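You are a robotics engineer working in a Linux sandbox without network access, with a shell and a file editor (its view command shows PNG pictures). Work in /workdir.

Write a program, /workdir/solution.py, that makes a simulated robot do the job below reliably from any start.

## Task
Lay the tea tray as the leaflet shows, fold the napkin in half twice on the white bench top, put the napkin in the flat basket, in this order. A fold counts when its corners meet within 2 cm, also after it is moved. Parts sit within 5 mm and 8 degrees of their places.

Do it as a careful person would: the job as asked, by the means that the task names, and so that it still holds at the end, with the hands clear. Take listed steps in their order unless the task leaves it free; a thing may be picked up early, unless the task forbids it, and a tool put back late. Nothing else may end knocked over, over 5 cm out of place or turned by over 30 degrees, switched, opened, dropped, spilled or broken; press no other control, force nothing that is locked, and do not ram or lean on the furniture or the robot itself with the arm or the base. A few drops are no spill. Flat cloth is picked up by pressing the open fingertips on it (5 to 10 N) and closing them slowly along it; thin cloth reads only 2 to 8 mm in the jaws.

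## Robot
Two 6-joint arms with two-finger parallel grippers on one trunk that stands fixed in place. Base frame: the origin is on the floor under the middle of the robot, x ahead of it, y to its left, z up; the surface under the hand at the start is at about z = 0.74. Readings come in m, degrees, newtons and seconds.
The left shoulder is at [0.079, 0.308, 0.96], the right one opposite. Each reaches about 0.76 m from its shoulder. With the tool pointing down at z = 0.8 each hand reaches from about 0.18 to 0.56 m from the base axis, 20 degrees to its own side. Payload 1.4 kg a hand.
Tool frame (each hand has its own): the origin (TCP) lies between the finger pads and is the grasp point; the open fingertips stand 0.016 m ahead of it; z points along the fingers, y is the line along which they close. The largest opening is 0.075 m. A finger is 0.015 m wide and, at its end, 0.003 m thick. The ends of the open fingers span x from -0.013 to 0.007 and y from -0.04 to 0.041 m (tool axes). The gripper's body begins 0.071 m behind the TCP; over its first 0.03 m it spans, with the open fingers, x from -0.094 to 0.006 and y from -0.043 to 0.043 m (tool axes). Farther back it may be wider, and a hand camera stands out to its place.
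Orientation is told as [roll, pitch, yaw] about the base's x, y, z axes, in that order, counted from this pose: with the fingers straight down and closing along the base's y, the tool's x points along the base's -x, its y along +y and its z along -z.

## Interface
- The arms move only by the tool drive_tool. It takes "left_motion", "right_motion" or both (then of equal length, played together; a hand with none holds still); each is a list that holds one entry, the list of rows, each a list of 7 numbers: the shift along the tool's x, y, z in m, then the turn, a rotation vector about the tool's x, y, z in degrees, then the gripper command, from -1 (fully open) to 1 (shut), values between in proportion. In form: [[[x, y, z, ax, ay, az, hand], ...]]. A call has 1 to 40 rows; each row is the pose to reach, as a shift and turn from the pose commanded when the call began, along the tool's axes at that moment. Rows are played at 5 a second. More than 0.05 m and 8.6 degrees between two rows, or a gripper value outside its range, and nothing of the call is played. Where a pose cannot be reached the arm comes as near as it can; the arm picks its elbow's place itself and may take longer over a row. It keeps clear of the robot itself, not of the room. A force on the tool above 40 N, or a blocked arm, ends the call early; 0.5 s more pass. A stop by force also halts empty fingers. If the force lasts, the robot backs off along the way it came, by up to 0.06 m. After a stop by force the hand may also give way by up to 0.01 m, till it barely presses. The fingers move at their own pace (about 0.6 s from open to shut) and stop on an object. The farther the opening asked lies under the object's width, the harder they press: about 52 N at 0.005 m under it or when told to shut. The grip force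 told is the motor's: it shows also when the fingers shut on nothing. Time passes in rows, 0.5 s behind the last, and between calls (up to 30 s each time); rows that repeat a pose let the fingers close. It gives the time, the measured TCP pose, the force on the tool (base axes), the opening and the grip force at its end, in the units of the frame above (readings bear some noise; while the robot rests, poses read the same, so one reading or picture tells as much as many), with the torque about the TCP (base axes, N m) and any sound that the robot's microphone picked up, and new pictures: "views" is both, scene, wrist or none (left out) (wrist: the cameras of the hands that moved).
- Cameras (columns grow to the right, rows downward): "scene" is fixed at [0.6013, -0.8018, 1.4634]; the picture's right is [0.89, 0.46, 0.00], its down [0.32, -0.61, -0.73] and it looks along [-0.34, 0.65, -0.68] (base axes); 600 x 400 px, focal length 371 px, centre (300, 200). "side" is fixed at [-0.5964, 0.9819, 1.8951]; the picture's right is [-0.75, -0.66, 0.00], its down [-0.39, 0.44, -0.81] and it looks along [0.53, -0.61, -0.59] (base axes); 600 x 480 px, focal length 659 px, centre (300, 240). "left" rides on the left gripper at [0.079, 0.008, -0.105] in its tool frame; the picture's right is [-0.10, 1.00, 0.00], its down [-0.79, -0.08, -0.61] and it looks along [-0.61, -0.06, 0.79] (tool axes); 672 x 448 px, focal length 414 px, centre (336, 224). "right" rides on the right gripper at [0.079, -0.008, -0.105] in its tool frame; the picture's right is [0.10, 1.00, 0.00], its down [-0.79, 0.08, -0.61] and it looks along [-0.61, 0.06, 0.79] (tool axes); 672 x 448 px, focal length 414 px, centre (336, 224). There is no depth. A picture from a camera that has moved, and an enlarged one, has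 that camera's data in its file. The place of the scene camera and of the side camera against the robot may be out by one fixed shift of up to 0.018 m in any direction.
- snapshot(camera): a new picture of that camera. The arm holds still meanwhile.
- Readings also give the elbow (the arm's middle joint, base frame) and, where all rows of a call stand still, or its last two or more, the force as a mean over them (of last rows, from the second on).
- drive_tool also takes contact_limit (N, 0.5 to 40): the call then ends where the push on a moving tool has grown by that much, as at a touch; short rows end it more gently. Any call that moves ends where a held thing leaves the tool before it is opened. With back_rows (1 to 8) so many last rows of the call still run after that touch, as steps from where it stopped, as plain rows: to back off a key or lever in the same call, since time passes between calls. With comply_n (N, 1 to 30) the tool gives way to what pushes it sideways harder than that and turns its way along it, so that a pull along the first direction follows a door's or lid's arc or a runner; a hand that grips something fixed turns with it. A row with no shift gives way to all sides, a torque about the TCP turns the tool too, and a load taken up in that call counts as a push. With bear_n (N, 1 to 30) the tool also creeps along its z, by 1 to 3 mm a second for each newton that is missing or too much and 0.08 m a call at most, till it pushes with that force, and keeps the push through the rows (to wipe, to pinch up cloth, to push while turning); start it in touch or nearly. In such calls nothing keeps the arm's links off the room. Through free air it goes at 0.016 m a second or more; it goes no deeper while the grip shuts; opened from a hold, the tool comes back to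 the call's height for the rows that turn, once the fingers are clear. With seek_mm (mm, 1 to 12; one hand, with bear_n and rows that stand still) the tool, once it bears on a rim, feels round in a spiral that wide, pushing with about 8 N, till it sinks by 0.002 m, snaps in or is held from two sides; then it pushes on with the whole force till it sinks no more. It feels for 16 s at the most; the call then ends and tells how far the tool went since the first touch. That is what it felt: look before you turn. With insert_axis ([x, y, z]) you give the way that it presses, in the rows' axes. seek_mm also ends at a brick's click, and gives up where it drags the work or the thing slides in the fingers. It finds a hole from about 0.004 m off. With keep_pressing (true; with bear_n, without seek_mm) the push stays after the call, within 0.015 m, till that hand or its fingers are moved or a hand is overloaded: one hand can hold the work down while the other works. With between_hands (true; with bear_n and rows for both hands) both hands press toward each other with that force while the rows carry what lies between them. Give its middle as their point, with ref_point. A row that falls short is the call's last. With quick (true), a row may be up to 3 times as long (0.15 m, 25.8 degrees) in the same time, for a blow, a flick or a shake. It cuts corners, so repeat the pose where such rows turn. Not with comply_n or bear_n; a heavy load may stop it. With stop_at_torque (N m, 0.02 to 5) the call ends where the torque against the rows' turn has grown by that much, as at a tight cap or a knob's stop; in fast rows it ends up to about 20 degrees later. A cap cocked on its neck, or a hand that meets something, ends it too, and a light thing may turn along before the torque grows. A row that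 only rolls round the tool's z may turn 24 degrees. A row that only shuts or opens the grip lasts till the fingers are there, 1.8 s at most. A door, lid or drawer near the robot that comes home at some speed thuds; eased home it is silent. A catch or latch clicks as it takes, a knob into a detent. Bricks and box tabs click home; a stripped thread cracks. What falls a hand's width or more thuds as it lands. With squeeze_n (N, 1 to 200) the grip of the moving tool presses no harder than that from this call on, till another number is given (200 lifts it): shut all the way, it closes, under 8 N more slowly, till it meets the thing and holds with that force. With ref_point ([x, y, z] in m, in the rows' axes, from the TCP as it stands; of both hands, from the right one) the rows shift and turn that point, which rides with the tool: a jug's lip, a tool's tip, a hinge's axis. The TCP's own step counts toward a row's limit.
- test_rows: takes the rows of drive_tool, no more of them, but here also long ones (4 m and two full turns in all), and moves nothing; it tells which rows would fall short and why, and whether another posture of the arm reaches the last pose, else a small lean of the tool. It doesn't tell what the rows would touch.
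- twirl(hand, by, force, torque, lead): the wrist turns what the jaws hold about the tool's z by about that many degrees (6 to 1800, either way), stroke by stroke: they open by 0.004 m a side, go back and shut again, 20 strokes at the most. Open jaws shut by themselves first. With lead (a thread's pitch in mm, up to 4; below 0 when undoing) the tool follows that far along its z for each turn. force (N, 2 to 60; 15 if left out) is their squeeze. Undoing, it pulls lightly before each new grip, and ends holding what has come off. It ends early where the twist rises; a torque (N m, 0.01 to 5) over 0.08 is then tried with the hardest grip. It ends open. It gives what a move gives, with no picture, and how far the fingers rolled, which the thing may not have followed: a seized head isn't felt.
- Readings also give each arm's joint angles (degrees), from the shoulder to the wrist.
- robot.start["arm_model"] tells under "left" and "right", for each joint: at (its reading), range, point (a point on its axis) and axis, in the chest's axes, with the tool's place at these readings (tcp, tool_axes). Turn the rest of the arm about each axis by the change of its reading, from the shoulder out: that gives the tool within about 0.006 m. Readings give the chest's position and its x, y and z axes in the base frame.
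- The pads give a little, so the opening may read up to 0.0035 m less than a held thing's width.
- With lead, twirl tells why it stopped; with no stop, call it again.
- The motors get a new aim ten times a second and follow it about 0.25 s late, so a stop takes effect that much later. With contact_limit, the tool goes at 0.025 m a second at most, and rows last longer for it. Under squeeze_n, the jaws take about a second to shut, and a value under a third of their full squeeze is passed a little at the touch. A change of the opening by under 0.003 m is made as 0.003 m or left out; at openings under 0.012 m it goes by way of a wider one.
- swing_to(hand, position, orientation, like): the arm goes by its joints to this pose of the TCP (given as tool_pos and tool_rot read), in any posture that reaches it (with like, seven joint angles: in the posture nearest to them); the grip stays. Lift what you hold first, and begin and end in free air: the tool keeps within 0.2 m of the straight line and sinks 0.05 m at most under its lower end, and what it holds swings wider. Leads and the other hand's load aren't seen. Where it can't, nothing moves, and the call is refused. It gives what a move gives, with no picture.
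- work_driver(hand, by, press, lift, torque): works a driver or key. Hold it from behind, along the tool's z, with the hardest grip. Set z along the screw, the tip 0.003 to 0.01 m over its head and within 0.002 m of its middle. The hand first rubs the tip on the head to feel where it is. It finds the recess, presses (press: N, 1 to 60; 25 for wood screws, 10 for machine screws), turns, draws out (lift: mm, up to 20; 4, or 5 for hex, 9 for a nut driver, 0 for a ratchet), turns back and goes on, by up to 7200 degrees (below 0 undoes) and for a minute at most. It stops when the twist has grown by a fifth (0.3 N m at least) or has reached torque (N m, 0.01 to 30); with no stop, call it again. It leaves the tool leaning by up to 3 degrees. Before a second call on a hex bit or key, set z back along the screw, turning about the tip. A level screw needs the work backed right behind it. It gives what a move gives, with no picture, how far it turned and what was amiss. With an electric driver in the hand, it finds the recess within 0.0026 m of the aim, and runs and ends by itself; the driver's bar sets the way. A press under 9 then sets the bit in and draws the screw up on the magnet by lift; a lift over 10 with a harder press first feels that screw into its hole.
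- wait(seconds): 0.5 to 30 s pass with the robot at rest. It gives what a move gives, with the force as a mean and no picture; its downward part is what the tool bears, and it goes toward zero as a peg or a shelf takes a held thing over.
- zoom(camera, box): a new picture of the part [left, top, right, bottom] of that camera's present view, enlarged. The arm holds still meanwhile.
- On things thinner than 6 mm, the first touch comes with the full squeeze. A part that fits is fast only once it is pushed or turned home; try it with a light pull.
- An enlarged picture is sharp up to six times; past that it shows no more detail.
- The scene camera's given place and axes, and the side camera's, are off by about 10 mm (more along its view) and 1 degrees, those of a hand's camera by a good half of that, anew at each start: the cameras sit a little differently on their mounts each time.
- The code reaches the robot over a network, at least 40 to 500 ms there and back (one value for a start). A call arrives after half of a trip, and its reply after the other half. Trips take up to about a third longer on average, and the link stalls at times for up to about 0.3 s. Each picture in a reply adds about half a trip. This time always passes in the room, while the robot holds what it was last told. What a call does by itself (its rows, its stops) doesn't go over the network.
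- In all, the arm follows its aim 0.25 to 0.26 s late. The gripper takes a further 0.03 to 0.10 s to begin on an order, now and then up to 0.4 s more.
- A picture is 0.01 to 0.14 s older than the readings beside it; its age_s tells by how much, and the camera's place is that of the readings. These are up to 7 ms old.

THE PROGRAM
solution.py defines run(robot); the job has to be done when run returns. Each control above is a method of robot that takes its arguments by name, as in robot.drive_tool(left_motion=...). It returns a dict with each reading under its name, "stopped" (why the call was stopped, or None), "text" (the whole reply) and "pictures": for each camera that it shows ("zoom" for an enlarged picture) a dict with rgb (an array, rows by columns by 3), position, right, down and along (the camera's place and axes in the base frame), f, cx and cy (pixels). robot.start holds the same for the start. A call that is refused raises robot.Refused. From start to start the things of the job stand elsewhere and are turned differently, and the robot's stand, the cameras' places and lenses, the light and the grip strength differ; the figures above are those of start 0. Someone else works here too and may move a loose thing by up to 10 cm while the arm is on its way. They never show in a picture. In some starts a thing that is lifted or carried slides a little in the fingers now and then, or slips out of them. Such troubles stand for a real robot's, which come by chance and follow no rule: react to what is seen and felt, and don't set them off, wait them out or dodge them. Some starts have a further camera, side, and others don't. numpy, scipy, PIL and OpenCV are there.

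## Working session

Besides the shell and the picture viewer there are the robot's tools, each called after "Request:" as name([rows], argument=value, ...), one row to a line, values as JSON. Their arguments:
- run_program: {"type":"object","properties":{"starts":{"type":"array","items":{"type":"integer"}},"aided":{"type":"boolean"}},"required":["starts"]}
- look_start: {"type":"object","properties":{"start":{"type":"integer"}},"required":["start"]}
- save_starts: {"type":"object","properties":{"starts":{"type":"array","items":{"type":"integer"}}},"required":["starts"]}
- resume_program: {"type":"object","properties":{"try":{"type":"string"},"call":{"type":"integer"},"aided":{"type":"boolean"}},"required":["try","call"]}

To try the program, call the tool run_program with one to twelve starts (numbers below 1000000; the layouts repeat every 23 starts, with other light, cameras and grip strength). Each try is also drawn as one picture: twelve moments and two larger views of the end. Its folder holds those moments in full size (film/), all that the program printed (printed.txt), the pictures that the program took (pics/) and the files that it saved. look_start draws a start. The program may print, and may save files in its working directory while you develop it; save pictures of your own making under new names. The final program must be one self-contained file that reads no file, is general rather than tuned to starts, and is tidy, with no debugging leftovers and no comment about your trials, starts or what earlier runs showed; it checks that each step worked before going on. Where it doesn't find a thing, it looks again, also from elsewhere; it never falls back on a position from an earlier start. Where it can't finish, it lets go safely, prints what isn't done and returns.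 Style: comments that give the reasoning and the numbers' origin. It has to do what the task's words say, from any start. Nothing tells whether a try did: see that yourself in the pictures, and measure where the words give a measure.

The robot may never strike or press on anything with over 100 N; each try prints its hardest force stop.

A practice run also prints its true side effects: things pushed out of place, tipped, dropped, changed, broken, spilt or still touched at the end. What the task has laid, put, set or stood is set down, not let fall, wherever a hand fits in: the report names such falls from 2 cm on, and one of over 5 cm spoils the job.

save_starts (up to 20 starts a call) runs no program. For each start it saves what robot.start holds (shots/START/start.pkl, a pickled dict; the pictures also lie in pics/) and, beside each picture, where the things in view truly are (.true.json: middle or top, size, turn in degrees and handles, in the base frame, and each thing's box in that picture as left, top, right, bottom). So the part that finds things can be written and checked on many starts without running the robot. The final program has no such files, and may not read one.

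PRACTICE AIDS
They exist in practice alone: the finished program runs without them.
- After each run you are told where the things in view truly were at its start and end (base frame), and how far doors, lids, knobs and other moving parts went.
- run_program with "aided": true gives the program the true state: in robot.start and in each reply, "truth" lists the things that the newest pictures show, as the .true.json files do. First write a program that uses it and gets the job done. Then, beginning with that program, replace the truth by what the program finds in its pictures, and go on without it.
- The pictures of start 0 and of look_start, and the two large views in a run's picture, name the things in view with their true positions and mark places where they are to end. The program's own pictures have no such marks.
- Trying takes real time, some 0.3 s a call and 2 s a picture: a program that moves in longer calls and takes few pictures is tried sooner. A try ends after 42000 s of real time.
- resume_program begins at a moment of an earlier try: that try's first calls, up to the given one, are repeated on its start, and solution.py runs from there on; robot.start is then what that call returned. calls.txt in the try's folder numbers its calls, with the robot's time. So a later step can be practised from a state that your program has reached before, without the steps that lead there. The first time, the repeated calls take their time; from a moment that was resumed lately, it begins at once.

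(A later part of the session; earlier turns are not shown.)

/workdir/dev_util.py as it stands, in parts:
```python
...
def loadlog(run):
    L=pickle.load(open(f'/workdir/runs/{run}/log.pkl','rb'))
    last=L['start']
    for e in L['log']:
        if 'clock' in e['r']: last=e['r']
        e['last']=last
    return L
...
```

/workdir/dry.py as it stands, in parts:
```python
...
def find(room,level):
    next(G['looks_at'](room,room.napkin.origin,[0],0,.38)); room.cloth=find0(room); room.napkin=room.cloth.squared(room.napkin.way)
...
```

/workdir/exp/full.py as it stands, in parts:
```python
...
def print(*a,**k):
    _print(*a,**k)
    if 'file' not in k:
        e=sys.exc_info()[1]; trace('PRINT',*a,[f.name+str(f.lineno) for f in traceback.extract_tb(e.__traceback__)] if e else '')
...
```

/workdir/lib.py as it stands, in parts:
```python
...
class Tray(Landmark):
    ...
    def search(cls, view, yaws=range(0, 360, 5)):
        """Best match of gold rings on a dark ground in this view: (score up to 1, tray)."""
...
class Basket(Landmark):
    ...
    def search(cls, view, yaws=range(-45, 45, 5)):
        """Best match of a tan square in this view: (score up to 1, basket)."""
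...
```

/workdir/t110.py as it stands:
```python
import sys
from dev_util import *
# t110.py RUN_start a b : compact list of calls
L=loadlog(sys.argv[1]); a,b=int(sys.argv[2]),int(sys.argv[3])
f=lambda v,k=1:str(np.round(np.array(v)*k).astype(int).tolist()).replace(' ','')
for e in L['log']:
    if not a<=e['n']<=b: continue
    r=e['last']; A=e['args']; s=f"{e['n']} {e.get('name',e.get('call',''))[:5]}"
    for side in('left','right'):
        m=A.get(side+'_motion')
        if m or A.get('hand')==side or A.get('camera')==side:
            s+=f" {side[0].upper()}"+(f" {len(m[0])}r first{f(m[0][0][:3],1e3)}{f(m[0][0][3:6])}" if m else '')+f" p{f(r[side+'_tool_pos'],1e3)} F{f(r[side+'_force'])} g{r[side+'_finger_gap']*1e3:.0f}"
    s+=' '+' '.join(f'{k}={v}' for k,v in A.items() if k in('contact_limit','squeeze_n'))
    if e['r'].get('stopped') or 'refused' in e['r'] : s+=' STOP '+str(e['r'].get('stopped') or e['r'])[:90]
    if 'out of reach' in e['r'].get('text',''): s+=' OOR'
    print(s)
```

```bash
cd /workdir; python3 t110.py 046_start212 117 127; python3 t110.py 046_start230 98 112;  python3 - <<'E'
from dev_util import *
import glob,re,collections
C=collections.Counter()
for d in sorted(glob.glob('runs/04[2-6]_start*')):
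    try: L=loadlog(d[5:])
    except Exception: continue
    for e in L['log']:
        for m in re.findall(r'(\w+) hand out of reach[^\n]*',e['r'].get('text','')):
            t=re.search(m+r' hand out of reach[^\n]*',e['r']['text'])[0]; print(d[5:],e['n'],len((e['args'].get(m+'_motion') or [[]])[0]),m,t[t.find(':')+2:][:200])
E
```

```text
117 drive R 7r first[-11,-5,21][-4,1,0] p[396,-120,816] F[-5,-1,1] g64 
118 snaps R p[396,-120,816] F[-5,-1,1] g64 
119 drive R 3r first[6,-6,12][0,1,1] p[395,-121,782] F[-5,1,2] g64 
120 drive R 5r first[0,-2,3][0,0,0] p[396,-120,773] F[-1,0,5] g64 
121 drive R 10r first[-5,9,-16][0,-1,-1] p[383,-104,773] F[-3,-2,3] g64 
122 drive R 1r first[-4,2,-3][0,0,0] p[384,-104,774] F[-6,-1,0] g64 
123 drive R 1r first[-2,3,-3][0,-1,-1] p[385,-102,775] F[2,0,-1] g64 
124 drive R 1r first[1,-1,0][0,0,-1] p[385,-102,775] F[2,0,-2] g64 
125 drive R 8r first[4,-5,8][0,1,1] p[384,-101,761] F[-4,-1,5] g12 
126 drive R 1r first[0,0,0][0,0,0] p[381,-101,758] F[-4,-2,4] g0 squeeze_n=30
127 drive R 3r first[0,0,0][0,0,0] p[381,-101,758] F[-4,-1,3] g0 squeeze_n=200
98 snaps R p[395,-156,816] F[-5,-1,3] g64 
99 drive R 3r first[6,-6,12][0,1,1] p[395,-157,783] F[2,0,2] g64 
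100 drive R 1r first[1,2,5][0,1,1] p[392,-155,780] F[-3,-2,3] g64 
101 drive R 5r first[0,-2,3][0,0,0] p[392,-156,773] F[-2,-2,4] g63 
102 drive R 10r first[-6,10,-18][1,-1,-1] p[381,-139,774] F[-4,-2,3] g64 
103 drive R 1r first[-3,0,-5][1,-1,-1] p[382,-140,774] F[5,0,-2] g64 
104 drive R 8r first[3,-4,7][0,1,1] p[382,-137,757] F[4,0,1] g10 
105 drive R 1r first[0,0,0][0,0,0] p[378,-131,764] F[2,0,4] g3 squeeze_n=30
106 drive R 3r first[0,0,0][0,0,0] p[378,-131,765] F[2,1,4] g3 squeeze_n=200
107 drive R 3r first[-7,2,-20][1,-1,-1] p[385,-144,776] F[-3,0,-2] g3 
108 drive R 22r first[10,-3,0][-1,-1,1] p[322,-347,803] F[2,-1,-3] g3 
109 drive R 22r first[7,-12,-4][0,1,0] p[236,-525,784] F[1,-4,1] g3 
110 drive R 2r first[0,-1,7][1,0,0] p[239,-520,774] F[3,-4,3] g3 
111 drive R 7r first[-1,4,0][0,0,0] p[237,-501,774] F[2,-4,-3] g40 
112 drive R 7r first[0,-5,-12][0,0,0] p[237,-519,822] F[0,0,-2] g40 
044_start250 138 6 right row 4 (row 4: the arm would meet the robot's body; short by 0.012 m and 0.0 degrees)
045_start210 29 4 left row 4 (row 4: the arm would meet the robot's body; short by 0.009 m and 0.0 degrees)
046_start210 27 4 left row 4 (row 4: the arm would meet the robot's body; short by 0.007 m and 0.0 degrees)
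046_start211 36 11 right row 11 (row 11: the arm would meet the robot's body; short by 0.005 m and 1.0 degrees)
046_start245 69 5 right row 4 (row 4: the arm would meet the robot's body; short by 0.003 m and 0.0 degrees)
046_start250 85 5 right row 5 (row 5: the arm would meet the robot's body; short by 0.005 m and 0.0 degrees)
```

```bash
cd /workdir; cat src/70_tray.py
```

```text
# ---------------------------------------------------------------- laying the tray

# Where a part belongs: on a ring of the tray, or at `offset` from the foot of its `host`, the teapot.
# `turned` parts must also face the way the tray does. It waits `hover` above that and is let go at `drop`.
Seat = namedtuple('Seat', 'ring turned host offset hover drop', defaults=(0, False, None, 0, 0.028, 0.0))
TEAPOT_SEAT = Seat(0, turned=True)
Hold = namedtuple('Hold', 'cost axes')
Hop = namedtuple('Hop', 'cost arm pick_axes spot put_axes')

YAWS = rad(np.arange(0, 360, 15))
TILTS = (0, 8, 16, 24, 32, 40, 46, 52, 58, 64)
# Seen at a slant, an error in height shows as one in place; so a part is seated by a steep hand.
STEEP_TILTS = TILTS[:4]
HOVER = 0.065
CARRY_STEP = 0.028
# How far a part may sit off in the fingers (ahead, sideways, up): the jaws centre it, but it can swing between them.
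IN_HAND = np.array([0.004, 0.001, 0.004, 0.02, 0.06, 0.05])


def seat_pose(room, part, seat):
    """The part as it is to stand in the end."""
    place = seat.host.place + seat.offset if seat.host else room.tray.ring(seat.ring)
    return Part(part.kind, place, room.tray.axes if seat.turned else about_z(part.yaw))


def grip_place(part, axes):
    return part.at(part.kind.grip.height * UP) - part.kind.grip.ahead * axes[:, 2]


def open_for(part, margin=0.012):
    return min(FULL_GAP, part.kind.grip.width + 2 * margin)


def holds(room, arm, part, pose, tilts, gap, near=(), rise=0.0):
    """The ways in which an arm can hold a part at a pose and `rise` above it, by tilt and yaw in the part's frame."""
    kept = room.parts
    room.parts = room.others(part) + [pose]
    clearance = room.gauge(arm, [pose, *near], alone=True)
    room.parts = kept
    found = {}
    for tilt, (index, yaw) in product(tilts, enumerate(YAWS)):
        axes = hand_axes(pose.yaw + yaw, rad(tilt))
        place = grip_place(pose, axes)
        there = arm.solve(place, axes)
        before = None if there is None else arm.solve(place - HOVER * axes[:, 2], axes, there)
        if before is None or rise and arm.solve(place + rise * UP, axes, there) is None:
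            continue
        space = min(clearance(q, gap) for q in (there, (there + before) / 2, before))
        if space > 0.003:
            slack = min(np.minimum(q - arm.low, arm.high - q).min() for q in (there, before))
            found[tilt, index] = Hold(tilt / 30 + 150 * max(0, 0.016 - space) + 8 * max(0, 0.25 - slack)
                                      + 2 * max(0, EASY_ELBOW - there[2]) + 0.15 * abs(there[5]), axes)
    return found


def best_hop(room, arm, part, picks, spot, tilts, turned, near=()):
    """The best way to take the part to a spot with one of these holds, or None."""
    puts = holds(room, arm, part, spot, sorted({tilt for tilt, _ in picks} & set(tilts)), open_for(part, 0.005), near, 0.05)
    hops = [Hop(pick.cost + put.cost + 0.1 * abs(turn_of(put.axes @ pick.axes.T)[2]), arm, pick.axes, spot, put.axes)
            for (tilt, yaw), pick in picks.items() for (put_tilt, put_yaw), put in puts.items()
            if tilt == put_tilt and (yaw == put_yaw or not turned)]
    return min(hops, key=lambda hop: hop.cost, default=None)


def free_spots(room, part, arm):
    """Places on the bench where a part can wait for the left hand, the handiest first."""
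    spots = np.insert(grid_over([0.29, -0.16], [0.54, 0.6], 0.03).reshape(-1, 2), 2, BENCH, axis=1)
    space = np.min([np.linalg.norm((spots - other.place)[:, :2], axis=1) - other.kind.shape.radius
                    for other in room.others(part)]
                   + [(abs(thing.local(spots)[:, :2]) - half).max(axis=1)
                      for thing, half in ((room.tray, TRAY_HALF), (room.basket, BASKET_HALF))], axis=0) - part.kind.shape.radius
    carry = np.linalg.norm(spots - part.place, axis=1)
    reach = np.array([[one.bearing(spot)[1] for one in (room.body.left, arm)] for spot in spots])
    cost = carry + 6 * np.maximum(reach - [0.42, 0.52], 0).sum(axis=1) + 10 * np.maximum(0.08 - space, 0)
    return [spots[i] for i in np.argsort(cost) if space[i] > 0.03 and carry[i] > 0.05]


def plan_hop(room, part, seat):
    """The next move of a part (None if there is none), and whether it ends in the seat or only on the way there."""
    if off_tray(room, part.place):
        part.place = at_height(part.place, BENCH)
    # At the low knob of the lid, a greater tilt than 46 degrees brings the hand's camera down to the bench.
    tilts = [tilt for tilt in TILTS if tilt <= 46 or part.kind is not LID]
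    picks = {arm: holds(room, arm, part, part, tilts, open_for(part), hosts(room, seat)) for arm in room.body.arms}
    goal = seat_pose(room, part, seat)
    hops = [best_hop(room, arm, part, picks[arm], goal, STEEP_TILTS, seat.turned, hosts(room, seat)) for arm in picks]
    hops = [hop for hop in hops if hop]
    if hops and min(hop.cost for hop in hops) < 4.5:
        return min(hops, key=lambda hop: hop.cost), True
    for arm in sorted(picks, key=lambda arm: min((hold.cost for hold in picks[arm].values()), default=np.inf)):
        for place in free_spots(room, part, arm)[:24:4] if picks[arm] else ():
            hop = best_hop(room, arm, part, picks[arm], Part(part.kind, place, about_z(part.yaw)), TILTS, False)
            if hop:
                return hop, False
    return (hops[0], True) if hops else (None, False)


def hosts(room, seat):
    """The parts that something in this seat rests on."""
    return [part for part in room.parts if seat.host and part.kind in (TEAPOT, STRAINER)
            and apart(part.place, seat.host.place) < 0.01]


def glide(room, arm, place, axes, step=0.015, **options):
    """Move the hand in a straight line."""
    track = straight(arm, arm.goal, place, axes)
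    if track is None:
        raise Trouble(f'the {arm.side} arm does not reach that far')
    room.follow(arm, track, step, **options)


def set_jaws(room, arm, gap, **options):
    room.body.play({arm: [arm.goal] * 2}, {arm: gap}, **options)


def as_seen(room, part):
    """What shows of a part, and the parts that may hide it: on the teapot just its top, which nothing hides."""
    if part.place[2] < TRAY_FLOOR + 0.015:
        return part, room.others(part)
    return Part(FLANGE if part.kind is STRAINER else part.kind, part.place, part.axes), []


def look_at(room, view, part, shift, height):
    """Correct a standing part's place by a fresh picture; False if it is not about there."""
    shown, others = as_seen(room, part)
    seen = shown.fitted(view, standing(part.kind, shift, height), others, reach=shift)
    if seen.score < 0.7:
        found = search_parts(part.kind, view, part.place - 0.045, part.place + 0.045, part.place[2], others)
        seen = max(found + [seen], key=lambda one: one.score)
    trace('look', part.kind.name, round(seen.score, 2), ((seen.place - part.place) * 1e3).round(1))
    # Seen from low down, the lid's dome mirrors the bench, and half of its outline is lost.
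    if seen.score < (0.3 if part.kind is LID else 0.5):
        return False
    if part.kind is TIN:
        seen.axes = part.axes
        room.label_known &= apart(seen.place, part.place) < 0.012
        room.note_label(seen, view, others)
    part.become(seen)
    return True


def find_again(room, part):
    """Look for a part: where it should be, then round that place, then all over the bench and the tray."""
    room.unknown = 0.08
    try:
        near = looks_at(room, part.middle, (0, 45, -45), 5, 0.3)
        views = list(islice(near, 1))
        if views and look_at(room, views[0], part, 0.012, 0.004):
            return
        room.label_known &= part.kind is not TIN
        levels = (*WORK_AREA, BENCH), (room.tray.place - 0.16, room.tray.place + 0.16, TRAY_FLOOR)
        for looks in (None, OVERVIEW[:4], OVERVIEW[4:]):
            views += looks_everywhere(room, looks) if looks else near
            found = [one for level in levels for one in agreed_parts(part.kind, views, *level, room.others(part))]
            if found and max(one.score for one in found) > 0.55:
                part.become(max(found, key=lambda one: one.score))
                return
    finally:
        room.unknown = 0.0
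    raise Trouble(f'the {part.kind.name} is not to be seen')


def find_label(room, tin):
    """Look at the tin from its sides till an edge of the label is seen."""
    if not room.label_known:
        for view in looks_at(room, tin.middle, (60, -60, 0, 100, -100), 20, 0.24):
            seek_label(room, tin, view)
            if room.label_known:
                break


def pick_up(room, part, hop):
    """Take a part and lift it a little; False if it turns out to stand elsewhere."""
    arm, axes, gap, planned = hop.arm, hop.pick_axes, open_for(part), part.place
    room.park(room.body.other(arm))
    hover = arm.solve(grip_place(part, axes) - HOVER * axes[:, 2], axes)
    if hover is None or not room.go(arm, hover, gap, [part]):
        raise Trouble(f'no clear way to the {part.kind.name}')
    if not look_at(room, room.body.look(arm), part, 0.012, 0.004):
        raise Trouble(f'the {part.kind.name} is not where it was')
    if apart(part.place, planned) > 0.025:
        return False
    glide(room, arm, grip_place(part, axes) - 0.035 * axes[:, 2], axes)
    room.body.settle([arm], 0.0015, 2)
    planned = part.place
    if not look_at(room, room.body.look(arm), part, 0.006, 0.003) or apart(part.place, planned) > 0.01:
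        raise Trouble(f'the {part.kind.name} is not where it was')
    glide(room, arm, grip_place(part, axes), axes, 0.006)
    room.body.settle([arm], 0.001, 3)
    set_jaws(room, arm, 0.0, squeeze_n=part.kind.grip.squeeze)
    place, axes = arm.pose()
    trace('grip', part.kind.name, arm.gap, ((place - grip_place(part, axes)) * 1e3).round(1))
    # The jaws have drawn the part to their middle.
    part.place = part.place + axes[:, 1] * (axes[:, 1] @ (place - grip_place(part, axes)))
    arm.load, arm.held = part, ((part.place - place) @ axes, axes.T @ part.axes)
    arm.way_back = hop._replace(spot=copy(part), put_axes=hop.pick_axes)
    check_grip(arm)
    room.follow(arm, lifted(arm, arm.goal, place[2] + Seat().hover), 0.012)
    return True


def check_grip(arm):
    """The pads give by up to 3.5 mm, so the opening reads that much under the width."""
    if not -0.007 < arm.gap - arm.load.kind.grip.width < 0.003:
        raise Trouble(f'the {arm.load.kind.name} is not in the fingers')


def carried(arm, q=None):
    place, axes = arm.pose(q)
    return Part(arm.load.kind, place + axes @ arm.held[0], axes @ arm.held[1])


def look_at_load(room, arm):
    """Measure how the part sits in the fingers, as it may have slid; gives the picture."""
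    check_grip(arm)
    view, expected = room.body.look(arm), carried(arm)
    leeway = IN_HAND * [1, 1, 1, 1, 1, 1 if expected.kind is TEAPOT else 0.02]
    frame = about_z(heading(arm.pose()[1][:, 1]) - np.pi / 2)
    seen = expected.fitted(view, leeway, reach=0.004, frame=frame)
    if seen.score < 0.8:
        seen = max(seen, expected.fitted(view, 3 * leeway, reach=0.012, frame=frame), key=lambda one: one.score)
    trace('load', round(seen.score, 2), ((seen.place - expected.place) * 1e3).round(1),
          np.degrees(turn_of(seen.axes @ expected.axes.T)).round(1))
    if seen.score > 0.45:
        if seen.kind is TIN:
            room.note_label(seen, view)
        place, axes = arm.pose(view.q)
        arm.held = (seen.place - place) @ axes, axes.T @ seen.axes
    arm.load.become(carried(arm))
    return view


def hand_for(arm, place, axes, yaw=None):
    """The tool pose, near these axes, that has the held part upright at a place (and facing `yaw`)."""
    lean = cross(axes @ arm.held[1][:, 2], UP)
    axes = turn(lean) @ axes
    if yaw is not None:
        axes = about_z(wrapped(yaw - heading(axes @ arm.held[1][:, 0]))) @ axes
    return place - axes @ arm.held[0], axes


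def seat_in(room, view, part, seat):
    """Where this picture shows the seat, which takes the arm's remaining error out; None if it does not tell."""
    if seat.host:
        covers = [Part(FLANGE, other.place) for other in hosts(room, seat) if other.kind is STRAINER and other is not part]
        seen = seat.host.fitted(view, standing(TEAPOT, 0.005, 0.0015), [part, *covers], reach=0.005)
        trace('host', round(seen.score, 2), ((seen.place - seat.host.place) * 1e3).round(1))
        return seen.place + seat.offset if seen.score > 0.3 else None
    for shown in (view.without(room.parts, 1), view):
        with suppress(Trouble):
            seen = room.tray.sight(shown, np.array([0.005, 0.005, 0.0015, 0.005, 0.005, 0.008])).seen
            place = view.place + view.axes @ seen.axes.T @ (room.tray.local(room.tray.ring(seat.ring)) - seen.place)
            trace('ring', ((place - room.tray.ring(seat.ring)) * 1e3).round(1), '' if shown is not view else 'bare')
            return place
    trace('ring unseen')
    return None


def put_down(room, part, hop, seat, wary=False):
    """Carry the held part low over the bench to a spot, or to its seat, and set it down there.

    If `wary`, it gives up on a seat that does not show within the arm's own error, 7 mm, of where it should be.
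    """
    arm, place, axes = hop.arm, hop.spot.place, hop.put_axes
    yaw = hop.spot.yaw if seat and seat.turned else None
    hover, drop = (seat.hover, seat.drop) if seat else (Seat().hover, 0.0)
    look_at_load(room, arm)
    goal = arm.solve(*hand_for(arm, place + hover * UP, axes, yaw))
    track = None if goal is None else room.route(arm, goal, arm.gap)
    if not track:
        raise Trouble(f'no clear way for the {part.kind.name}')
    room.follow(arm, track, CARRY_STEP)
    # Over a seat the hand looks, comes nearer, and looks again.
    for height in (hover - 0.007 if seat.host else 0.010,) * 2 if seat else (0.010,):
        view = look_at_load(room, arm)
        seen = seat and seat_in(room, view, part, seat)
        place = place if seen is None else seen
        glide(room, arm, *hand_for(arm, place + height * UP, axes, yaw))
        room.body.settle([arm], 0.0008, 3)
    if seat and (wary or seat.host) and place is hop.spot.place or wary and apart(place, hop.spot.place) > 0.007:
        raise Trouble(f'the place of the {part.kind.name} is not where it was')
    trace('before', ((carried(arm).place - place) * 1e3).round(1))
    # The joints' friction leads the hand astray on the way down, so it is set right once more just short of the end.
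    glide(room, arm, *hand_for(arm, place + (drop + 0.004) * UP, axes, yaw), 0.005)
    room.body.settle([arm], 0.0008, 2)
    glide(room, arm, *hand_for(arm, place + drop * UP, axes, yaw), 0.004)
    trace('down', ((carried(arm).place - place) * 1e3).round(1), arm.force)
    release(room, arm, hop.spot.place[2])


def release(room, arm, level):
    """Open the fingers a little and draw them off the part, which then stands on that level."""
    part, (place, axes) = arm.load, arm.pose(arm.goal)
    part.become(Part(part.kind, at_height(carried(arm).place, level), about_z(carried(arm).yaw)))
    set_jaws(room, arm, open_for(part, 0.005))
    arm.load = None
    glide(room, arm, place - HOVER * axes[:, 2], axes)


def sits_right(room, part, seat, views, share):
    """Whether the first of these pictures that shows part and seat has it within a share of the task's tolerance."""
    for view in views:
        goal = seat_in(room, view, part, seat)
        if goal is not None:
            break
    else:
        raise Trouble(f'the place of the {part.kind.name} is not to be seen')
    shown, others = as_seen(room, part)
    lean = 0.04 if seat.host else 1e-3
    seen = Part(shown.kind, goal, part.axes).fitted(
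        view, np.array([0.005, 0.005, 0.001, lean, lean, 0.1 if part.kind is TEAPOT else 1e-3]), others, reach=0.005)
    if seen.score < 0.4:
        trace('CHECK', part.kind.name, round(seen.score, 2))
        raise Trouble(f'the {part.kind.name} is not in its place')
    part.become(Part(part.kind, seat_pose(room, part, seat).place + seen.place - goal, about_z(seen.yaw)))
    if part.kind is TIN:
        room.label_known = False
        seek_label(room, part, view)
        find_label(room, part)
    off, lean = apart(seen.place, goal), np.degrees(np.arccos(min(1.0, seen.axes[2, 2])))
    askew = abs(np.degrees(wrapped(part.yaw - room.tray.yaw))) * seat.turned
    trace('CHECK', part.kind.name, round(seen.score, 2), ((seen.place - goal) * 1e3).round(1), round(lean, 1), round(askew, 1))
    # The task allows 5 mm and 8 degrees. The teapot's neck centres what lies level in it.
    return max(off / 0.005, lean / 8, askew / 8) < (0.9 if seat.host else share)


def put_back(room, arm):
    """Return a held part to where it was taken from or, failing that, set it down where it is."""
    try:
        put_down(room, arm.load, arm.way_back, None)
    except Trouble:
        if arm.load:
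            foot, (place, axes) = carried(arm).place, arm.pose()
            level = TRAY_FLOOR if (abs(room.tray.local(foot)[:2]) < TRAY_HALF).all() else BENCH
            with suppress(Trouble):
                if arm.gap > 0.5 * arm.load.kind.grip.width:
                    glide(room, arm, place - (foot[2] - level) * UP, axes, 0.005, contact_limit=18)
            release(room, arm, level)


def back_off(room):
    """After trouble: set down what is still held, and draw both hands up."""
    for arm in room.body.arms:
        room.body.renew_aim(arm)
        if arm.load:
            put_back(room, arm)
        room.follow(arm, lifted(arm, arm.goal, BENCH + 0.13), 0.02)


def draw_near(room, part):
    """Hook the shut fingers over the lid's knob and draw it toward the robot.

    With its camera to one side the hand can lean farther, and so reach farther, than it can for a grip.
    """
    arm = min(room.body.arms, key=lambda arm: arm.bearing(part.place)[1])
    way, clearance = arm.bearing(part.place)[0], room.gauge(arm, [part], alone=True, touching=True)
    # With the fingertips here, the lower finger's back rests on the knob's far edge, 10 mm from its end.
    hook = 0.017 * flat(way) + 0.025 * UP
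    for lean, spin in product((58, 62, 66, 70), (90, -90)) if part.kind is LID else ():
        pinch = Pinch(arm, part.place + hook, way, rad(lean), 0.0, rad(spin))
        q = pinch.posture()
        if q is not None and q[2] > TIGHT_ELBOW and clearance(q, 0.0) > 0.002:
            break
    else:
        raise Trouble(f'no hand can get hold of the {part.kind.name}')
    room.park(room.body.other(arm))
    hover(room, pinch.backed(0.06), 0.04)
    room.body.settle([arm], 0.002, 2)
    if not look_at(room, room.body.look(arm), part, 0.012, 0.004):
        raise Trouble('the lid is not where it was')
    pinch = pinch._replace(tips=part.place + hook)
    change_jaws(room, [pinch.backed(0.04).shifted(0.012 * UP)], 0.0)
    move(room, [raised([pinch], 0.012)], 0.008)
    room.body.settle([arm], 0.0015, 3)
    move(room, [[pinch]], 0.004)
    move(room, [[pinch]], rows=5, pushes={arm: np.linspace(0.5, 2.5, 5)})
    trace('hook', lean, (arm.tips() - pinch.tips) * 1e3, arm.force, np.degrees(arm.q[2]))
    move(room, [[pinch.shifted(-0.06 * flat(way))]], 0.005, pushes={arm: 2.5})
    trace('drawn', (arm.tips() - arm.pinch.tips) * 1e3, arm.force)
    move(room, [[arm.pinch]], rows=5, pushes={arm: np.linspace(2, 0, 5)})
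    move(room, [raised([arm.pinch], 0.03)], 0.008)
    part.place = part.place - 0.055 * flat(way)


def check_teapot(room, seat):
    """See that the teapot, which is to take a part, is still in its own seat, or bring it back with what it holds."""
    inside = [part for part in hosts(room, seat) if part is not seat.host]
    room.parts = [part for part in room.parts if part not in inside]
    try:
        find_again(room, seat.host)
        if apart(seat.host.place, room.tray.ring(TEAPOT_SEAT.ring)) > 0.008:
            bring(room, seat.host, TEAPOT_SEAT)
    finally:
        for part in inside:
            part.place = at_height(seat.host.place, part.place[2])
        room.parts += inside


def bring(room, part, seat):
    """Move a part to its seat, hop by hop, till a picture shows it sitting right."""
    seatings, troubles, lost, views = 0, 0, False, []
    for _ in range(14):
        try:
            if lost:
                back_off(room)
                was_moved(room, room.tray)
                find_again(room, part)
                if seat.host and part.place[2] < TRAY_RIM:
                    check_teapot(room, seat)
            lost = False
            if views or np.linalg.norm(part.place - seat_pose(room, part, seat).place) < 0.012:
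                seatings += 1
                views = chain(views, looks_at(room, part.middle, (0, 50, -50), 0, 0.24))
                if sits_right(room, part, seat, views, min(0.55 + 0.12 * seatings, 0.9)):
                    return
            if part.kind is TIN:
                find_label(room, part)
            hop, final = plan_hop(room, part, seat)
            if not hop:
                draw_near(room, part)
                lost = True
                continue
            trace('HOP', part.kind.name, hop.arm.side, final, round(hop.cost, 1), hop.spot.place.round(3),
                  [(int(np.degrees(heading(a[:, 1]))) - 90, int(np.degrees(np.arccos(-a[2, 2])) + .5)) for a in (hop.pick_axes, hop.put_axes)])
            views = []
            if pick_up(room, part, hop):
                # The seat may have been moved, unless the tray has just been looked at after trouble.
                put_down(room, part, hop, seat if final else None, final and not troubles)
                views = [room.body.look(hop.arm)] if final else []
        except Trouble as trouble:
            print(f'Trying again: {trouble}.')
            troubles, lost, views = troubles + 1, True, []
            if troubles > 5:
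                break
    raise Trouble(f'the {part.kind.name} could not be put in its place')


def lay_tray(room):
    """The leaflet's steps: teapot, strainer, lid, tin, and the three cups."""
    teapot, tin, *cups, lid, strainer = room.parts
    bring(room, teapot, TEAPOT_SEAT)
    # The flange (35 mm up) rests on the neck (66 mm); the fingertips reach 8 mm below it.
    bring(room, strainer, Seat(host=teapot, offset=0.031 * UP, hover=0.046, drop=0.009))
    # The lid's rim (6 mm up) rests on the flange's top (36.5 mm).
    bring(room, lid, Seat(host=teapot, offset=strainer.place - teapot.place + 0.0305 * UP, hover=0.02))
    bring(room, tin, Seat(1, turned=True))
    # From the left to the right, so that no cup has to be carried over another.
    cups.sort(key=lambda cup: -cup.place[1])
    for cup, ring in zip(cups, sorted((2, 3, 4), key=lambda ring: -room.tray.ring(ring)[1])):
        bring(room, cup, Seat(ring))
```

```bash
cd /workdir; cat t101.py; for s in 244 247; do echo "=== $s"; sed -n '/===== tray/,$p' runs/044_start$s/trace.txt | grep -vE "^\S+ (load|ring|before|down|host) " | cut -c1-150 | tail -42; done
```

```text
import sys
from dev_util import *
run,name,a,b=sys.argv[1],sys.argv[2],int(sys.argv[3]),int(sys.argv[4])
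L=loadlog(run)
for e in L['log']:
    if a<=e['n']<=b:
        r=e['r']; T=[t for t in r.get('truth',[]) if name in t['name']]
        side='left' if 'left_motion' in e['args'] or e['args'].get('camera')=='left' or e['args'].get('hand')=='left' else 'right'
        rows=len(e['args'].get(side+'_motion',[[]])[0])
        print(e['n'],e['call'],side,rows,r.get('clock'),r.get(side+'_tool_pos'),r.get(side+'_finger_gap'),r.get(side+'_gripper_force'),[(t['centre'],t['yaw'],{k:v for k,v in t.items() if k not in('name','centre','yaw','box','size','handles','box_px','top_z')}) for t in T][:3], r.get('stopped') and r['stopped'][:60], [l for l in r.get('text','').split('\n') if 'sound' in l or 'thud' in l])
=== 244
180 CHECK strainer 0.99 [0.,-3.5,0.] 0.8 0.0
180 HOP lid right False 1.5 [0.35,-0.01,0.74] [(-240, 0), (59, 0)]
183 look lid 0.25 [34.9,29.,1.]
183 PRINT Trying again: the lid is not where it was. ['bring1874', 'pick_up1628']
190 LANDMARK Tray [2.8,-0.4,0.6] -0.2
193 look lid 0.48 [35.1,11.,5.8]
196 look teapot 0.74 [-0.,0.3,0.6]
196 HOP lid right False 2.8 [0.35,-0.01,0.74] [(29, 24), (44, 24)]
199 look lid 1.0 [-30.8,-9.6,-2.9]
199 HOP lid right False 1.8 [0.35,-0.01,0.74] [(-224, 0), (60, 0)]
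201 look lid 0.97 [4.8,5.2,-0.4]
205 look lid 0.98 [0.9,0.2,-1.2]
210 grip lid 0.0 [1.6,-0.,7.9]
210 PRINT Trying again: the lid is not in the fingers. ['bring1874', 'pick_up1645', 'check_grip1653']
219 LANDMARK Tray [2.7,-0.4,0.7] -0.1
222 look lid 0.9 [-4.2,-3.6,-4.9]
225 look teapot 0.74 [-0.1,-0.3,0.]
225 HOP lid right False 1.8 [0.35,-0.01,0.74] [(-225, 0), (59, 0)]
228 look lid 0.24 [24.7,22.1,1.1]
228 PRINT Trying again: the lid is not where it was. ['bring1874', 'pick_up1628']
235 LANDMARK Tray [2.3,-0.3,0.6] -0.1
238 look lid 0.0 [0.,0.,0.]
245 look teapot 0.74 [-0.2,0.4,-0.2]
245 HOP lid right False 2.5 [0.35,-0.01,0.74] [(15, 16), (45, 16)]
248 look lid 0.3 [56.3,15.1,1.4]
248 PRINT Trying again: the lid is not where it was. ['bring1874', 'pick_up1628']
255 LANDMARK Tray [2.5,-0.3,0.9] -0.2
258 look lid 0.94 [0.3,0.3,-4.1]
261 look teapot 0.73 [0.2,-0.3,0.3]
261 HOP lid right False 2.5 [0.35,-0.01,0.74] [(15, 16), (45, 16)]
264 look lid 0.0 [0.,0.,0.]
264 PRINT Trying again: the lid is not where it was. ['bring1874', 'pick_up1628']
271 LANDMARK Tray [2.7,-0.3,0.8] -0.2
274 look lid 0.92 [0.3,0.7,-3.3]
277 look teapot 0.74 [-0.1,-0.,-0.1]
277 HOP lid right False 2.5 [0.35,-0.01,0.74] [(15, 16), (45, 16)]
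280 look lid 0.0 [0.,0.,0.]
280 PRINT Trying again: the lid is not where it was. ['bring1874', 'pick_up1628']
280 PRINT Giving up: the lid could not be put in its place. ['run2711', 'g2819', 'lay_tray1893', 'bring1883']
280 PRINT Not done: laying the tea tray, folding the napkin twice, putting the napkin in the basket. 
285 basket [118,-182,0] [-179,-114,0] [-118,182,1] [179,114,0] at [73,274,1] MAX 432 74.5 74.9 
285 ===== end clock 568 real 1601
=== 247
206 CHECK lid 0.77 [1.1,0.6,-0.7] 1.7 0.0
206 HOP tin left True 2.4 [0.389,0.083,0.748] [(-43, 16), (61, 16)]
208 look tin 0.87 [-5.2,-1.3,-2.3]
212 look tin 0.93 [-0.1,-3.2,0.8]
217 grip tin 0.0443 [-2.1,0.5,0.2]
237 CHECK tin 0.91 [-0.8,0.6,1.9] 0.0 0.4
237 HOP cup left True 2.3 [0.278,0.231,0.748] [(-1, 24), (-46, 24)]
239 look cup 0.76 [-4.,-2.,-5.6]
243 look cup 0.73 [-1.3,-3.4,3.]
248 grip cup 0.054 [-0.7,-0.7,-3.3]
266 CHECK cup 0.93 [0.4,-0.6,-0.] 0.0 0.0
266 HOP cup right True 1.7 [0.279,0.156,0.748] [(-1, 16), (59, 16)]
269 look cup 0.81 [3.7,1.1,-6.3]
273 look cup 0.83 [-2.1,-2.1,3.3]
278 grip cup 0.0536 [-2.3,-0.1,-5.2]
298 CHECK cup 0.97 [-0.9,1.7,3.3] 0.0 0.0
298 HOP cup right True 2.4 [0.281,0.081,0.748] [(-16, 24), (59, 24)]
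300 look cup 0.76 [-0.6,-3.7,-5.4]
304 look cup 0.84 [-0.5,0.5,3.1]
309 grip cup 0.054 [-2.3,2.6,-3.3]
322 PRINT Trying again: the place of the cup is not where it was. ['bring1876', 'put_down1729']
343 LANDMARK unseen
346 look cup 0.43 [10.4,-5.4,-1.2]
394 PRINT Trying again: the cup is not to be seen. ['bring1855', 'find_again1608']
409 LANDMARK unseen
412 look cup 0.43 [10.6,-5.2,-1.7]
460 PRINT Trying again: the cup is not to be seen. ['bring1855', 'find_again1608']
475 LANDMARK unseen
478 look cup 0.4 [9.9,-5.1,-1.2]
526 PRINT Trying again: the cup is not to be seen. ['bring1855', 'find_again1608']
541 LANDMARK unseen
544 look cup 0.44 [10.5,-5.5,-1.5]
592 HOP cup right True 2.3 [0.281,0.081,0.748] [(-16, 24), (59, 24)]
594 look cup 0.27 [-2.5,2.8,0.7]
594 PRINT Trying again: the cup is not where it was. ['bring1874', 'pick_up1628']
609 LANDMARK unseen
612 look cup 0.46 [1.2,0.1,-1.3]
660 PRINT Trying again: the cup is not to be seen. ['bring1855', 'find_again1608']
660 PRINT Giving up: the cup could not be put in its place. ['run2711', 'g2819', 'lay_tray1898', 'bring1883']
660 PRINT Not done: laying the tea tray, folding the napkin twice, putting the napkin in the basket. 
665 basket [152,-154,0] [-152,-148,0] [-151,154,1] [152,148,0] at [17,316,1] MAX 432 74.9 74.9 
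665 ===== end clock 1189 real 3257
```

```bash
cd /workdir; cat src/60_survey.py; sed -n '1,227p' src/45_parts.py
```

```text
# ---------------------------------------------------------------- the survey

WORK_AREA = (0.19, -0.80), (0.86, 0.74)
# Looks over the left half of the bench, mirrored for the right: spot (x, y), yaw, tilt, distance.
# The first four cover it; the others see it from elsewhere.
OVERVIEW = [(0.32, 0.33, 0, 0, 0.38), (0.52, 0.50, 10, 12, 0.40), (0.54, 0.16, -10, 12, 0.40), (0.66, 0.34, 0, 22, 0.42),
            (0.36, 0.14, -40, 5, 0.38), (0.36, 0.54, 40, 5, 0.38), (0.58, 0.26, -45, 18, 0.40),
            (0.58, 0.46, 45, 18, 0.40), (0.62, 0.02, -20, 25, 0.40), (0.66, 0.62, 25, 25, 0.42)]
# Looks at a landmark (yaw, tilt, distance) that turn the wrist's three joints enough to tell their errors apart.
ROUND_LOOKS = [(0, 0, 0.34), (70, 0, 0.33), (-70, 0, 0.33), (40, 12, 0.35), (-40, 12, 0.35), (100, 10, 0.33),
               (-100, 10, 0.33)]
SIDE_LOOKS = [(45, 15, 0.42), (80, 20, 0.45), (110, 20, 0.45)]


def overview(room, arm, looks):
    views = (room.peer(arm, np.array([x, arm.sign * y, BENCH]), arm.sign * yaw, tilt, distance)
             for x, y, yaw, tilt, distance in looks)
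    return [view for view in views if view]


def looks_everywhere(room, looks):
    views = []
    for arm in room.body.arms:
        room.park(room.body.other(arm))
        views += overview(room, arm, looks)
    return views


def looks_at(room, spot, swings, tilt, distance, arm=None):
    """Pictures of a spot by this hand or the nearer one, from these directions off its straight way there, as asked for."""
    arm = arm or min(room.body.arms, key=lambda arm: arm.bearing(spot)[1])
    room.park(room.body.other(arm))
    ahead = np.degrees(arm.bearing(spot)[0])
    yield from filter(None, (room.peer(arm, spot, ahead + swing, tilt, distance) for swing in swings))


def sightings_of(landmark, views, turned=15):
    """What these views tell of a landmark that is known only roughly, if they show enough of it."""
    found = []
    for view in views:
        score, seen = landmark.search(view, np.degrees(landmark.yaw) + np.arange(-turned, turned + 1, 5))
        try:
            if score > 0.45:
                found.append(seen.sight(view)._replace(landmark=landmark))
        except Trouble:
            pass
    return found


def note_move(room, landmark, place, yaw):
    """Note a new pose of the basket, or of the tray with what stands on it."""
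    before, riders = copy(landmark), [part for part in room.parts if not off_tray(room, part.place)]
    landmark.__init__(*place[:2], yaw)
    for part in riders if landmark is room.tray else ():
        part.place = landmark.place + landmark.axes @ before.local(part.place)
        part.axes = landmark.axes @ before.axes.T @ part.axes


def was_moved(room, landmark):
    """Look whether someone has moved the tray or the basket; if so, note where it is now."""
    for view in looks_at(room, landmark.place, (0, 45, -45, 90, -90), 0, 0.36):
        for sighting in sightings_of(landmark, [view.without(room.parts)], 40):
            axes = view.axes @ sighting.seen.axes.T
            place, yaw = view.place - axes @ sighting.seen.place, heading(axes[:, 0])
            trace('LANDMARK', type(landmark).__name__, ((place - landmark.place) * 1e3).round(1), round(np.degrees(wrapped(yaw - landmark.yaw)), 1))
            if apart(place, landmark.place) < 0.008 and abs(wrapped(yaw - landmark.yaw)) < rad(3):
                return False
            note_move(room, landmark, place, yaw)
            return True
    trace('LANDMARK unseen')
    return False


def calibrate(room, arm, kind, worst):
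    """Find the landmark on an arm's side of the bench and calibrate the arm by it; gives it and the views taken.

    A sighting that misfits by over 3 times its expected error is left out; over `worst`, the landmark has moved.
    """
    room.park(room.body.other(arm))
    views = []
    for looks in (OVERVIEW[:4], OVERVIEW[4:]):
        views += overview(room, arm, looks)
        score, landmark = max((kind.search(view) for view in views), key=lambda match: match[0])
        if score > 0.62:
            break
    if score < 0.5:
        raise Trouble(f'the {kind.__name__.lower()} is not to be seen')
    close = [view for view in (room.peer(arm, landmark.place, *look) for look in ROUND_LOOKS) if view]
    # The tray ties the second arm into the first one's frame.
    across_bench = [view for view in (room.peer(arm, room.tray.place, *look) for look in SIDE_LOOKS if room.tray) if view]
    views += close + across_bench
    find_mount(arm, views)
    for view in views:
        view.recalibrate()
    sightings = sightings_of(landmark, close) + sightings_of(room.tray, across_bench)
    while len(sightings) >= 3:
        # Across the bench the arm is stretched, and gives half as much again.
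        misfits = fit_arm(arm, sightings, [landmark]) / [1 if one.landmark is landmark else 1.5 for one in sightings]
        trace('calibrate', arm.side, len(close), len(across_bench), misfits.round(1))
        if misfits.max() < 3:
            for view in views:
                view.recalibrate()
            return landmark, views
        if misfits.max() > worst:
            break
        del sightings[misfits.argmax()]
    raise Trouble(f'the {arm.side} arm could not be calibrated')


def find_parts(room, views):
    """Find the seven parts, looking again from elsewhere if one is not seen twice over."""
    for looks in (OVERVIEW[4:], OVERVIEW[:4], ()):
        # The teapot comes first, as bits of it look like its lid.
        parts = []
        for kind, count in ((TEAPOT, 1), (TIN, 1), (CUP, 3), (LID, 1), (STRAINER, 1)):
            parts += agreed_parts(kind, views, *WORK_AREA, BENCH, parts)[:count]
        if len(parts) == 7 and min(part.score for part in parts) > 0.55:
            break
        views = views + looks_everywhere(room, looks)
    if len(parts) < 7:
        raise Trouble('not all parts of the tea set are to be seen')
    room.parts, room.unknown = parts, 0.0
    tin = parts[1]
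    for view in views:
        seek_label(room, tin, view)


def seek_label(room, tin, view):
    """Unless the tin's turn is known, learn what this view tells of it."""
    if view and not room.label_known and view.inside(view.pixels(tin.middle)):
        seen = tin.fitted(view, standing(TIN), room.others(tin))
        if seen.score > 0.7:
            room.note_label(seen, view, room.others(tin))
            tin.axes = seen.axes


def calibrate_both(room):
    """Calibrate both arms in one frame; gives the views taken."""
    for worst in (8, 8, np.inf):
        try:
            room.tray = room.basket = None
            room.tray, left_views = calibrate(room, room.body.left, Tray, worst)
            room.basket, right_views = calibrate(room, room.body.right, Basket, worst)
            if was_moved(room, room.tray):
                raise Trouble('the tray, which ties the arms together, was moved meanwhile')
            return left_views + right_views
        except Trouble as trouble:
            print(f'Trying again: {trouble}.')
    raise Trouble('the arms could not be calibrated')


def survey(room):
    """Calibrate the arms and find everything on the bench."""
    for arm in room.body.arms:
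        room.body.renew_aim(arm)
    views = calibrate_both(room)
    room.leaflet = Leaflet.search(views)
    find_parts(room, views)
    with suppress(Trouble):
        room.napkin = Sheet(Cloth(room, views[:4] + [view for view in views if view.arm is room.body.right][:4], BENCH).middle, 0.0)
def millimetres(values):
    return np.array(values, float) / 1000


# How a part is held: the height on its axis that comes between the pads, how far ahead
# of the TCP that lies, the part's width there, and the squeeze in newtons.
Grip = namedtuple('Grip', 'height ahead width squeeze')
# Tint: the windows of red over green and of green over blue, as shares of the brightest
# channel, in which the part's colours lie once the bench is made white.
Kind = namedtuple('Kind', 'name shape tints grip')
CLAY = [((0.26, 0.75), (0.04, 0.19))]

# Profiles (radius, height) in mm, measured on the parts' outlines in enlarged pictures.
TEAPOT = Kind('teapot', Shape(
    [Lathe(millimetres([(30.8, 0), (32.9, 6.5), (42.6, 19), (44.8, 25.2), (44.3, 42.6), (39, 50.7), (28.9, 59.3),
                        (29.3, 66)])),
     rod((0.041, 0, 0.0366), (0.085, 0, 0.053), 0.0065, 0.0113),       # handle
     rod((0, 0.042, 0.0276), (0, 0.059, 0.040), 0.0088, 0.0067),       # spout
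     rod((0, 0.059, 0.040), (0, 0.0706, 0.0622), 0.0067, 0.0048)],
    [(0.0265, 0.0657, False)]), CLAY, Grip(0.063, 0.0125, 0.058, 35))
STRAINER = Kind('strainer', Shape(
    [Lathe(millimetres([(21, 1.5), (23.2, 4), (23.2, 35), (29, 35), (29, 37)]))], [(0.0203, 0.0367, False)]),
    [((-0.09, 0.012), (-0.15, -0.024))], Grip(0.036, 0.008, 0.058, 15))
# All that shows of the strainer once it hangs in the teapot.
FLANGE = STRAINER._replace(shape=Shape([Lathe(millimetres([(29, 35), (29, 37)]))], STRAINER.shape.circles))
LID = Kind('lid', Shape(
    [Lathe(millimetres([(19.5, 0), (19.5, 5.3), (28.7, 5.5), (29, 8.7), (18, 12.3), (5.7, 14.6), (7.8, 24), (6, 26.4)]))]),
    CLAY, Grip(0.024, 0.009, 0.015, 20))
TIN = Kind('tin', Shape(
    [Lathe(millimetres([(21.8, 0), (21.8, 53), (22.5, 53), (22.5, 67.2), (20.7, 69)]))], [(0.0226, 0.0532, True)]),
    [((0.28, 0.6), (0.16, 0.32)), ((-0.35, -0.05), (-0.6, -0.16))], Grip(0.056, 0.004, 0.045, 15))
LABEL_HEADING, LABEL_HALF = rad(-90), rad(53)  # on the tin's wall, from 18 to 41 mm up
CUP = Kind('cup', Shape(
    [Lathe(millimetres([(19.5, 0), (21.5, 7.9), (26.6, 18.6), (28.4, 54.5), (26.5, 56.5)]))], [(0.026, 0.0563, False)]),
    [((-0.3, -0.055), (0.02, 0.22))], Grip(0.047, 0.0, 0.055, 15))


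def tint_of(view, kind):
    """Per pixel, 1 for this kind of part's colour and 0 for any other."""
    return within_tints(view.source, *kind.tints)


@lru_cache(maxsize=4)
def within_tints(view, *tints):
    colour = cv2.GaussianBlur(view.colour, (0, 0), 0.8)
    shares = -np.diff(colour, axis=2) / colour.max(axis=2, keepdims=True)
    return np.max([np.prod([ramp(np.minimum(shares[..., i] - low, high - shares[..., i]), -0.012, 0.012)
                            for i, (low, high) in enumerate(windows)], axis=0) for windows in tints], axis=0)


class Part:
    """A part at a pose: `place` is the middle of its foot."""

    def __init__(self, kind, place, axes=np.eye(3)):
        self.kind, self.place, self.axes = kind, np.array(place, float), axes
        self.score = 0.0

    @property
    def yaw(self):
        return heading(self.axes[:, 0])

    @property
    def middle(self):
        return self.at(self.kind.shape.height / 2 * UP)

    def at(self, points):
        return self.place + points @ self.axes.T

    def become(self, other):
        self.place, self.axes, self.score = other.place, other.axes, other.score

    def overlaps(self, other):
        return apart(self.middle, other.middle) < 0.85 * (self.kind.shape.radius + other.kind.shape.radius)

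    def changed(self, change, frame):
        """The part shifted along the axes of `frame`, and turned about them round its middle."""
        axes = turn(frame @ change[3:]) @ self.axes
        return Part(self.kind, self.middle + frame @ change[:3] - axes[:, 2] * self.kind.shape.height / 2, axes)

    def mask(self, view):
        mask = np.zeros(view.rgb.shape[:2], np.uint8)
        if (self.middle - view.place) @ view.axes[:, 2] > 0.04:
            self.kind.shape.paint(mask, lambda points: view.pixels(self.at(points)))
        return mask

    def trace(self, view, reach, free):
        """Seek the part's edges within `reach` metres of where they should be, wherever `free` is 1."""
        points, pixels, normals, outline = self.kind.shape.edges(view, self.place, self.axes)
        scale = view.f / np.linalg.norm(self.middle - view.place)
        steps, places = across(pixels, normals, max(reach * scale, 1.5) + 1.5)
        sideways = normals[:, None, ::-1] * [1, -1]
        colour = sum(sample(view.colour, places + k * sideways) for k in (-1, 0, 1)) / 3
        contrast = (np.linalg.norm(colour[:, 3:] - colour[:, :-3], axis=2)
                    / (0.3 + (colour[:, 3:] + colour[:, :-3]).mean(axis=2)))
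        if self.kind.name == 'strainer':
            # Its steel is as bright as the bench, and dotted with holes below the flange, but a little bluer.
            blue = cv2.GaussianBlur(colour @ np.float32([-0.5, -0.5, 1]), (9, 1), 1.5)
            contrast = (0.1 * np.log1p(np.maximum(blue[:, :-3] - blue[:, 3:], 0) / 0.01)
                        + 0.5 * contrast * (points[:, 2:] > 0.0345))
        # A shadow's edge is as sharp as the part's, but the part's colour does not end there.
        inner, outer = (sample(tint_of(view, self.kind), places + k * normals[:, None])[:, 2:-1] for k in (-3, 2.5))
        weight = np.where(outline[:, None], 0.15 + np.clip(inner - outer, 0, 1), 0.6)
        offsets = steps[:-3] + 0.75
        at, strength = peak_of(contrast * weight * np.exp(-0.5 * (offsets / offsets[-1]) ** 2))
        seen = (view.inside(places) & (sample(free, places) > 0.99)).all(axis=1)
        return points, pixels + normals * (offsets[0] + 0.5 * at)[:, None], normals, seen, strength > 0.025, scale

    def unhidden(self, view, others):
        """1 where the picture may show this part: not behind another, nor beside one of the same colour."""
        free = view.clear.copy()
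        for other in others:
            nearer = np.linalg.norm(other.middle - view.place) < np.linalg.norm(self.middle - view.place)
            if nearer or self.kind is LID and other.kind is TEAPOT and apart(self.place, other.place) > 0.01:
                free[cv2.dilate(other.mask(view), np.ones((3, 3))) > 0] = 0
        return free

    def fitted(self, view, leeway, others=(), reach=0.010, frame=np.eye(3)):
        """The pose near this one that fits the picture best; its score (0 to 1) tells how well.

        `leeway` gives how far off its three shifts and three turns in `frame` may be; `others` may hide it.
        """
        free = self.unhidden(view, others)
        change, part = np.zeros(6), self
        for share in (1, 0.6, 0.35, 0.2, 0.15):
            points, found, normals, seen, sharp, scale = part.trace(view, share * reach, free)
            if (seen & sharp).sum() < 15:
                return Part(self.kind, self.place, self.axes)
            blur = 0.5 + 0.2 * share * reach * scale

            def misses(x):
                return ((view.pixels(self.changed(x, frame).at(points)) - found) * normals).sum(axis=1)[seen & sharp]
            change = least_squares(lambda x: np.r_[misses(x) / blur, 1.5 * x / leeway], change, x_scale=leeway,
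                                   loss=partial(lenient, count=(seen & sharp).sum()), ftol=1e-3).x
            part = self.changed(change, frame)
        inside = (part.mask(view) > 0) & (free > 0)
        fill = tint_of(view, self.kind)[inside].mean() if inside.any() else 0.0
        near = 0.7 + (0.001 if self.kind.name == 'strainer' else 0.0005) * scale
        hits = (abs(misses(change)) < near).sum() / max(seen.sum(), 0.5 * len(seen))
        part.score = float(hits * min(1.0, fill / 0.55))
        return part


def lenient(squares, count):
    """Cauchy's loss for the first `count` misfits, so that stray edges do not count; plain squares for the rest."""
    edge = np.arange(len(squares)) < count
    slope = np.where(edge, 1 / (1 + squares), 1.0)
    return np.array([np.where(edge, np.log1p(squares), squares), slope, -(edge * slope) ** 2])


def standing(kind, shift=0.01, height=0.002):
    """The leeway of an upright part on a known level."""
    return np.array([shift, shift, height, 1e-3, 1e-3, 0.2 if kind is TEAPOT else 1e-3])


def handle_heading(view, place):
    """The teapot's yaw at which its handle and spout cover the most clay colour."""
    tint, body = tint_of(view, TEAPOT), np.zeros(view.rgb.shape[:2], np.uint8)
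    Shape(TEAPOT.shape.solids[:1]).paint(body, lambda points: view.pixels(place + points))
    worth = (tint - 0.4) * view.clear * (cv2.dilate(body, np.ones((5, 5))) == 0)
    return max(rad(np.arange(0, 360, 8)), key=lambda yaw: worth[Part(TEAPOT, place, about_z(yaw)).mask(view) > 0].sum())


def read_label(tin, view, others, guess):
    """Turn the tin about its axis to where an edge of its label is seen, and give True.

    With no edge in view it gives False, and if it may `guess`, turns the tin to suit what it does see.
    """
    angles = rad(np.arange(360))
    outward = np.c_[np.cos(angles), np.sin(angles), 0 * angles]
    heights = millimetres([10, 12, 14, 21, 24, 27, 30, 33, 36, 38, 45, 47, 49])
    pixels = view.pixels(tin.at(0.0218 * outward[:, None] + heights[:, None] * UP))
    seen = (view.inside(pixels) & (sample(tin.unhidden(view, others), pixels) > 0.99)).all(axis=1)
    seen &= outward @ tin.axes.T @ unit((view.place - tin.middle) * [1, 1, 0]) > 0.45
    # The paint mirrors the room, so paper is told by having more red than the paint above and below it.
    red = sample(view.colour[..., 0], pixels) + 0.03
    paint = (np.median(red[:, :3], axis=1) + np.median(red[:, -3:], axis=1)) / 2
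    paper = ramp(np.percentile(red[:, 3:-3], 70, axis=1) / paint, 1.25, 1.5)
    label = abs(wrapped(angles - LABEL_HEADING - angles[:, None])) < LABEL_HALF
    misfit = abs(label - paper)[:, seen].sum(axis=1)
    fitting = angles[misfit < misfit.min() + 2]
    exact = len(fitting) < 9 and misfit.min() < 8 and min(paper[seen].sum(), (1 - paper[seen]).sum()) > 12
    if exact or guess and misfit[0] > misfit.min() + 15:
        tin.axes = tin.axes @ about_z(np.angle(np.exp(1j * fitting).sum()))
    return exact


def search_parts(kind, view, low, high, level=BENCH, others=()):
    """Upright parts of a kind that stand on a level between two corners, best first.

    A part stands where its colour is seen through every one of its cross-sections.
    """
    grid, profile = grid_over(low, high, SEARCH_STEP), kind.shape.solids[0].corners[1:-1]
    heights = kind.shape.height * np.array([0.28, 0.33] if kind is LID else [0.2, 0.55, 0.95])
    cover = 0
    for height in heights:
        radius = np.interp(height, profile[:, 1], profile[:, 0])
        disc = np.linalg.norm(grid_over([-0.048] * 2, [0.049] * 2, SEARCH_STEP), axis=-1) < radius
        cover = cover + cv2.filter2D(view.from_above(tint_of(view, kind), grid, level + height), -1,
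                                     (disc / disc.sum() / len(heights)).astype(np.float32), borderType=0)
    found = []
    for _ in range(5):
        at = np.unravel_index(cover.argmax(), cover.shape)
        if cover[at] < 0.3:
            break
        cover[np.linalg.norm(grid - grid[at], axis=-1) < 1.5 * kind.shape.radius] = 0
        part = Part(kind, at_height(grid[at], level))
        if not any(part.overlaps(other) for other in others):
            part.axes = about_z(handle_heading(view, part.place) if kind is TEAPOT else 0)
            found.append(part.fitted(view, standing(kind), others))
    return sorted(found, key=lambda part: -part.score)


def agreed_parts(kind, views, low, high, level, others):
    """Parts of a kind that several views show at one place, best first; the score is the mean of the best two."""
    seen = [part for view in views for part in search_parts(kind, view, low, high, level, others) if part.score > 0.3]
    found = []
    while seen:
        groups = [sorted((other for other in seen if apart(other.place, part.place) < 0.012),
                         key=lambda other: -other.score) for part in seen]
        group = max(groups, key=lambda group: sum(part.score for part in group[:2]))
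        best = Part(kind, at_height(np.median([part.place for part in group[:3]], axis=0), level), group[0].axes)
        best.score = sum(part.score for part in group[:2]) / 2
        found.append(best)
        seen = [part for part in seen if not part.overlaps(best)]
    return found
```

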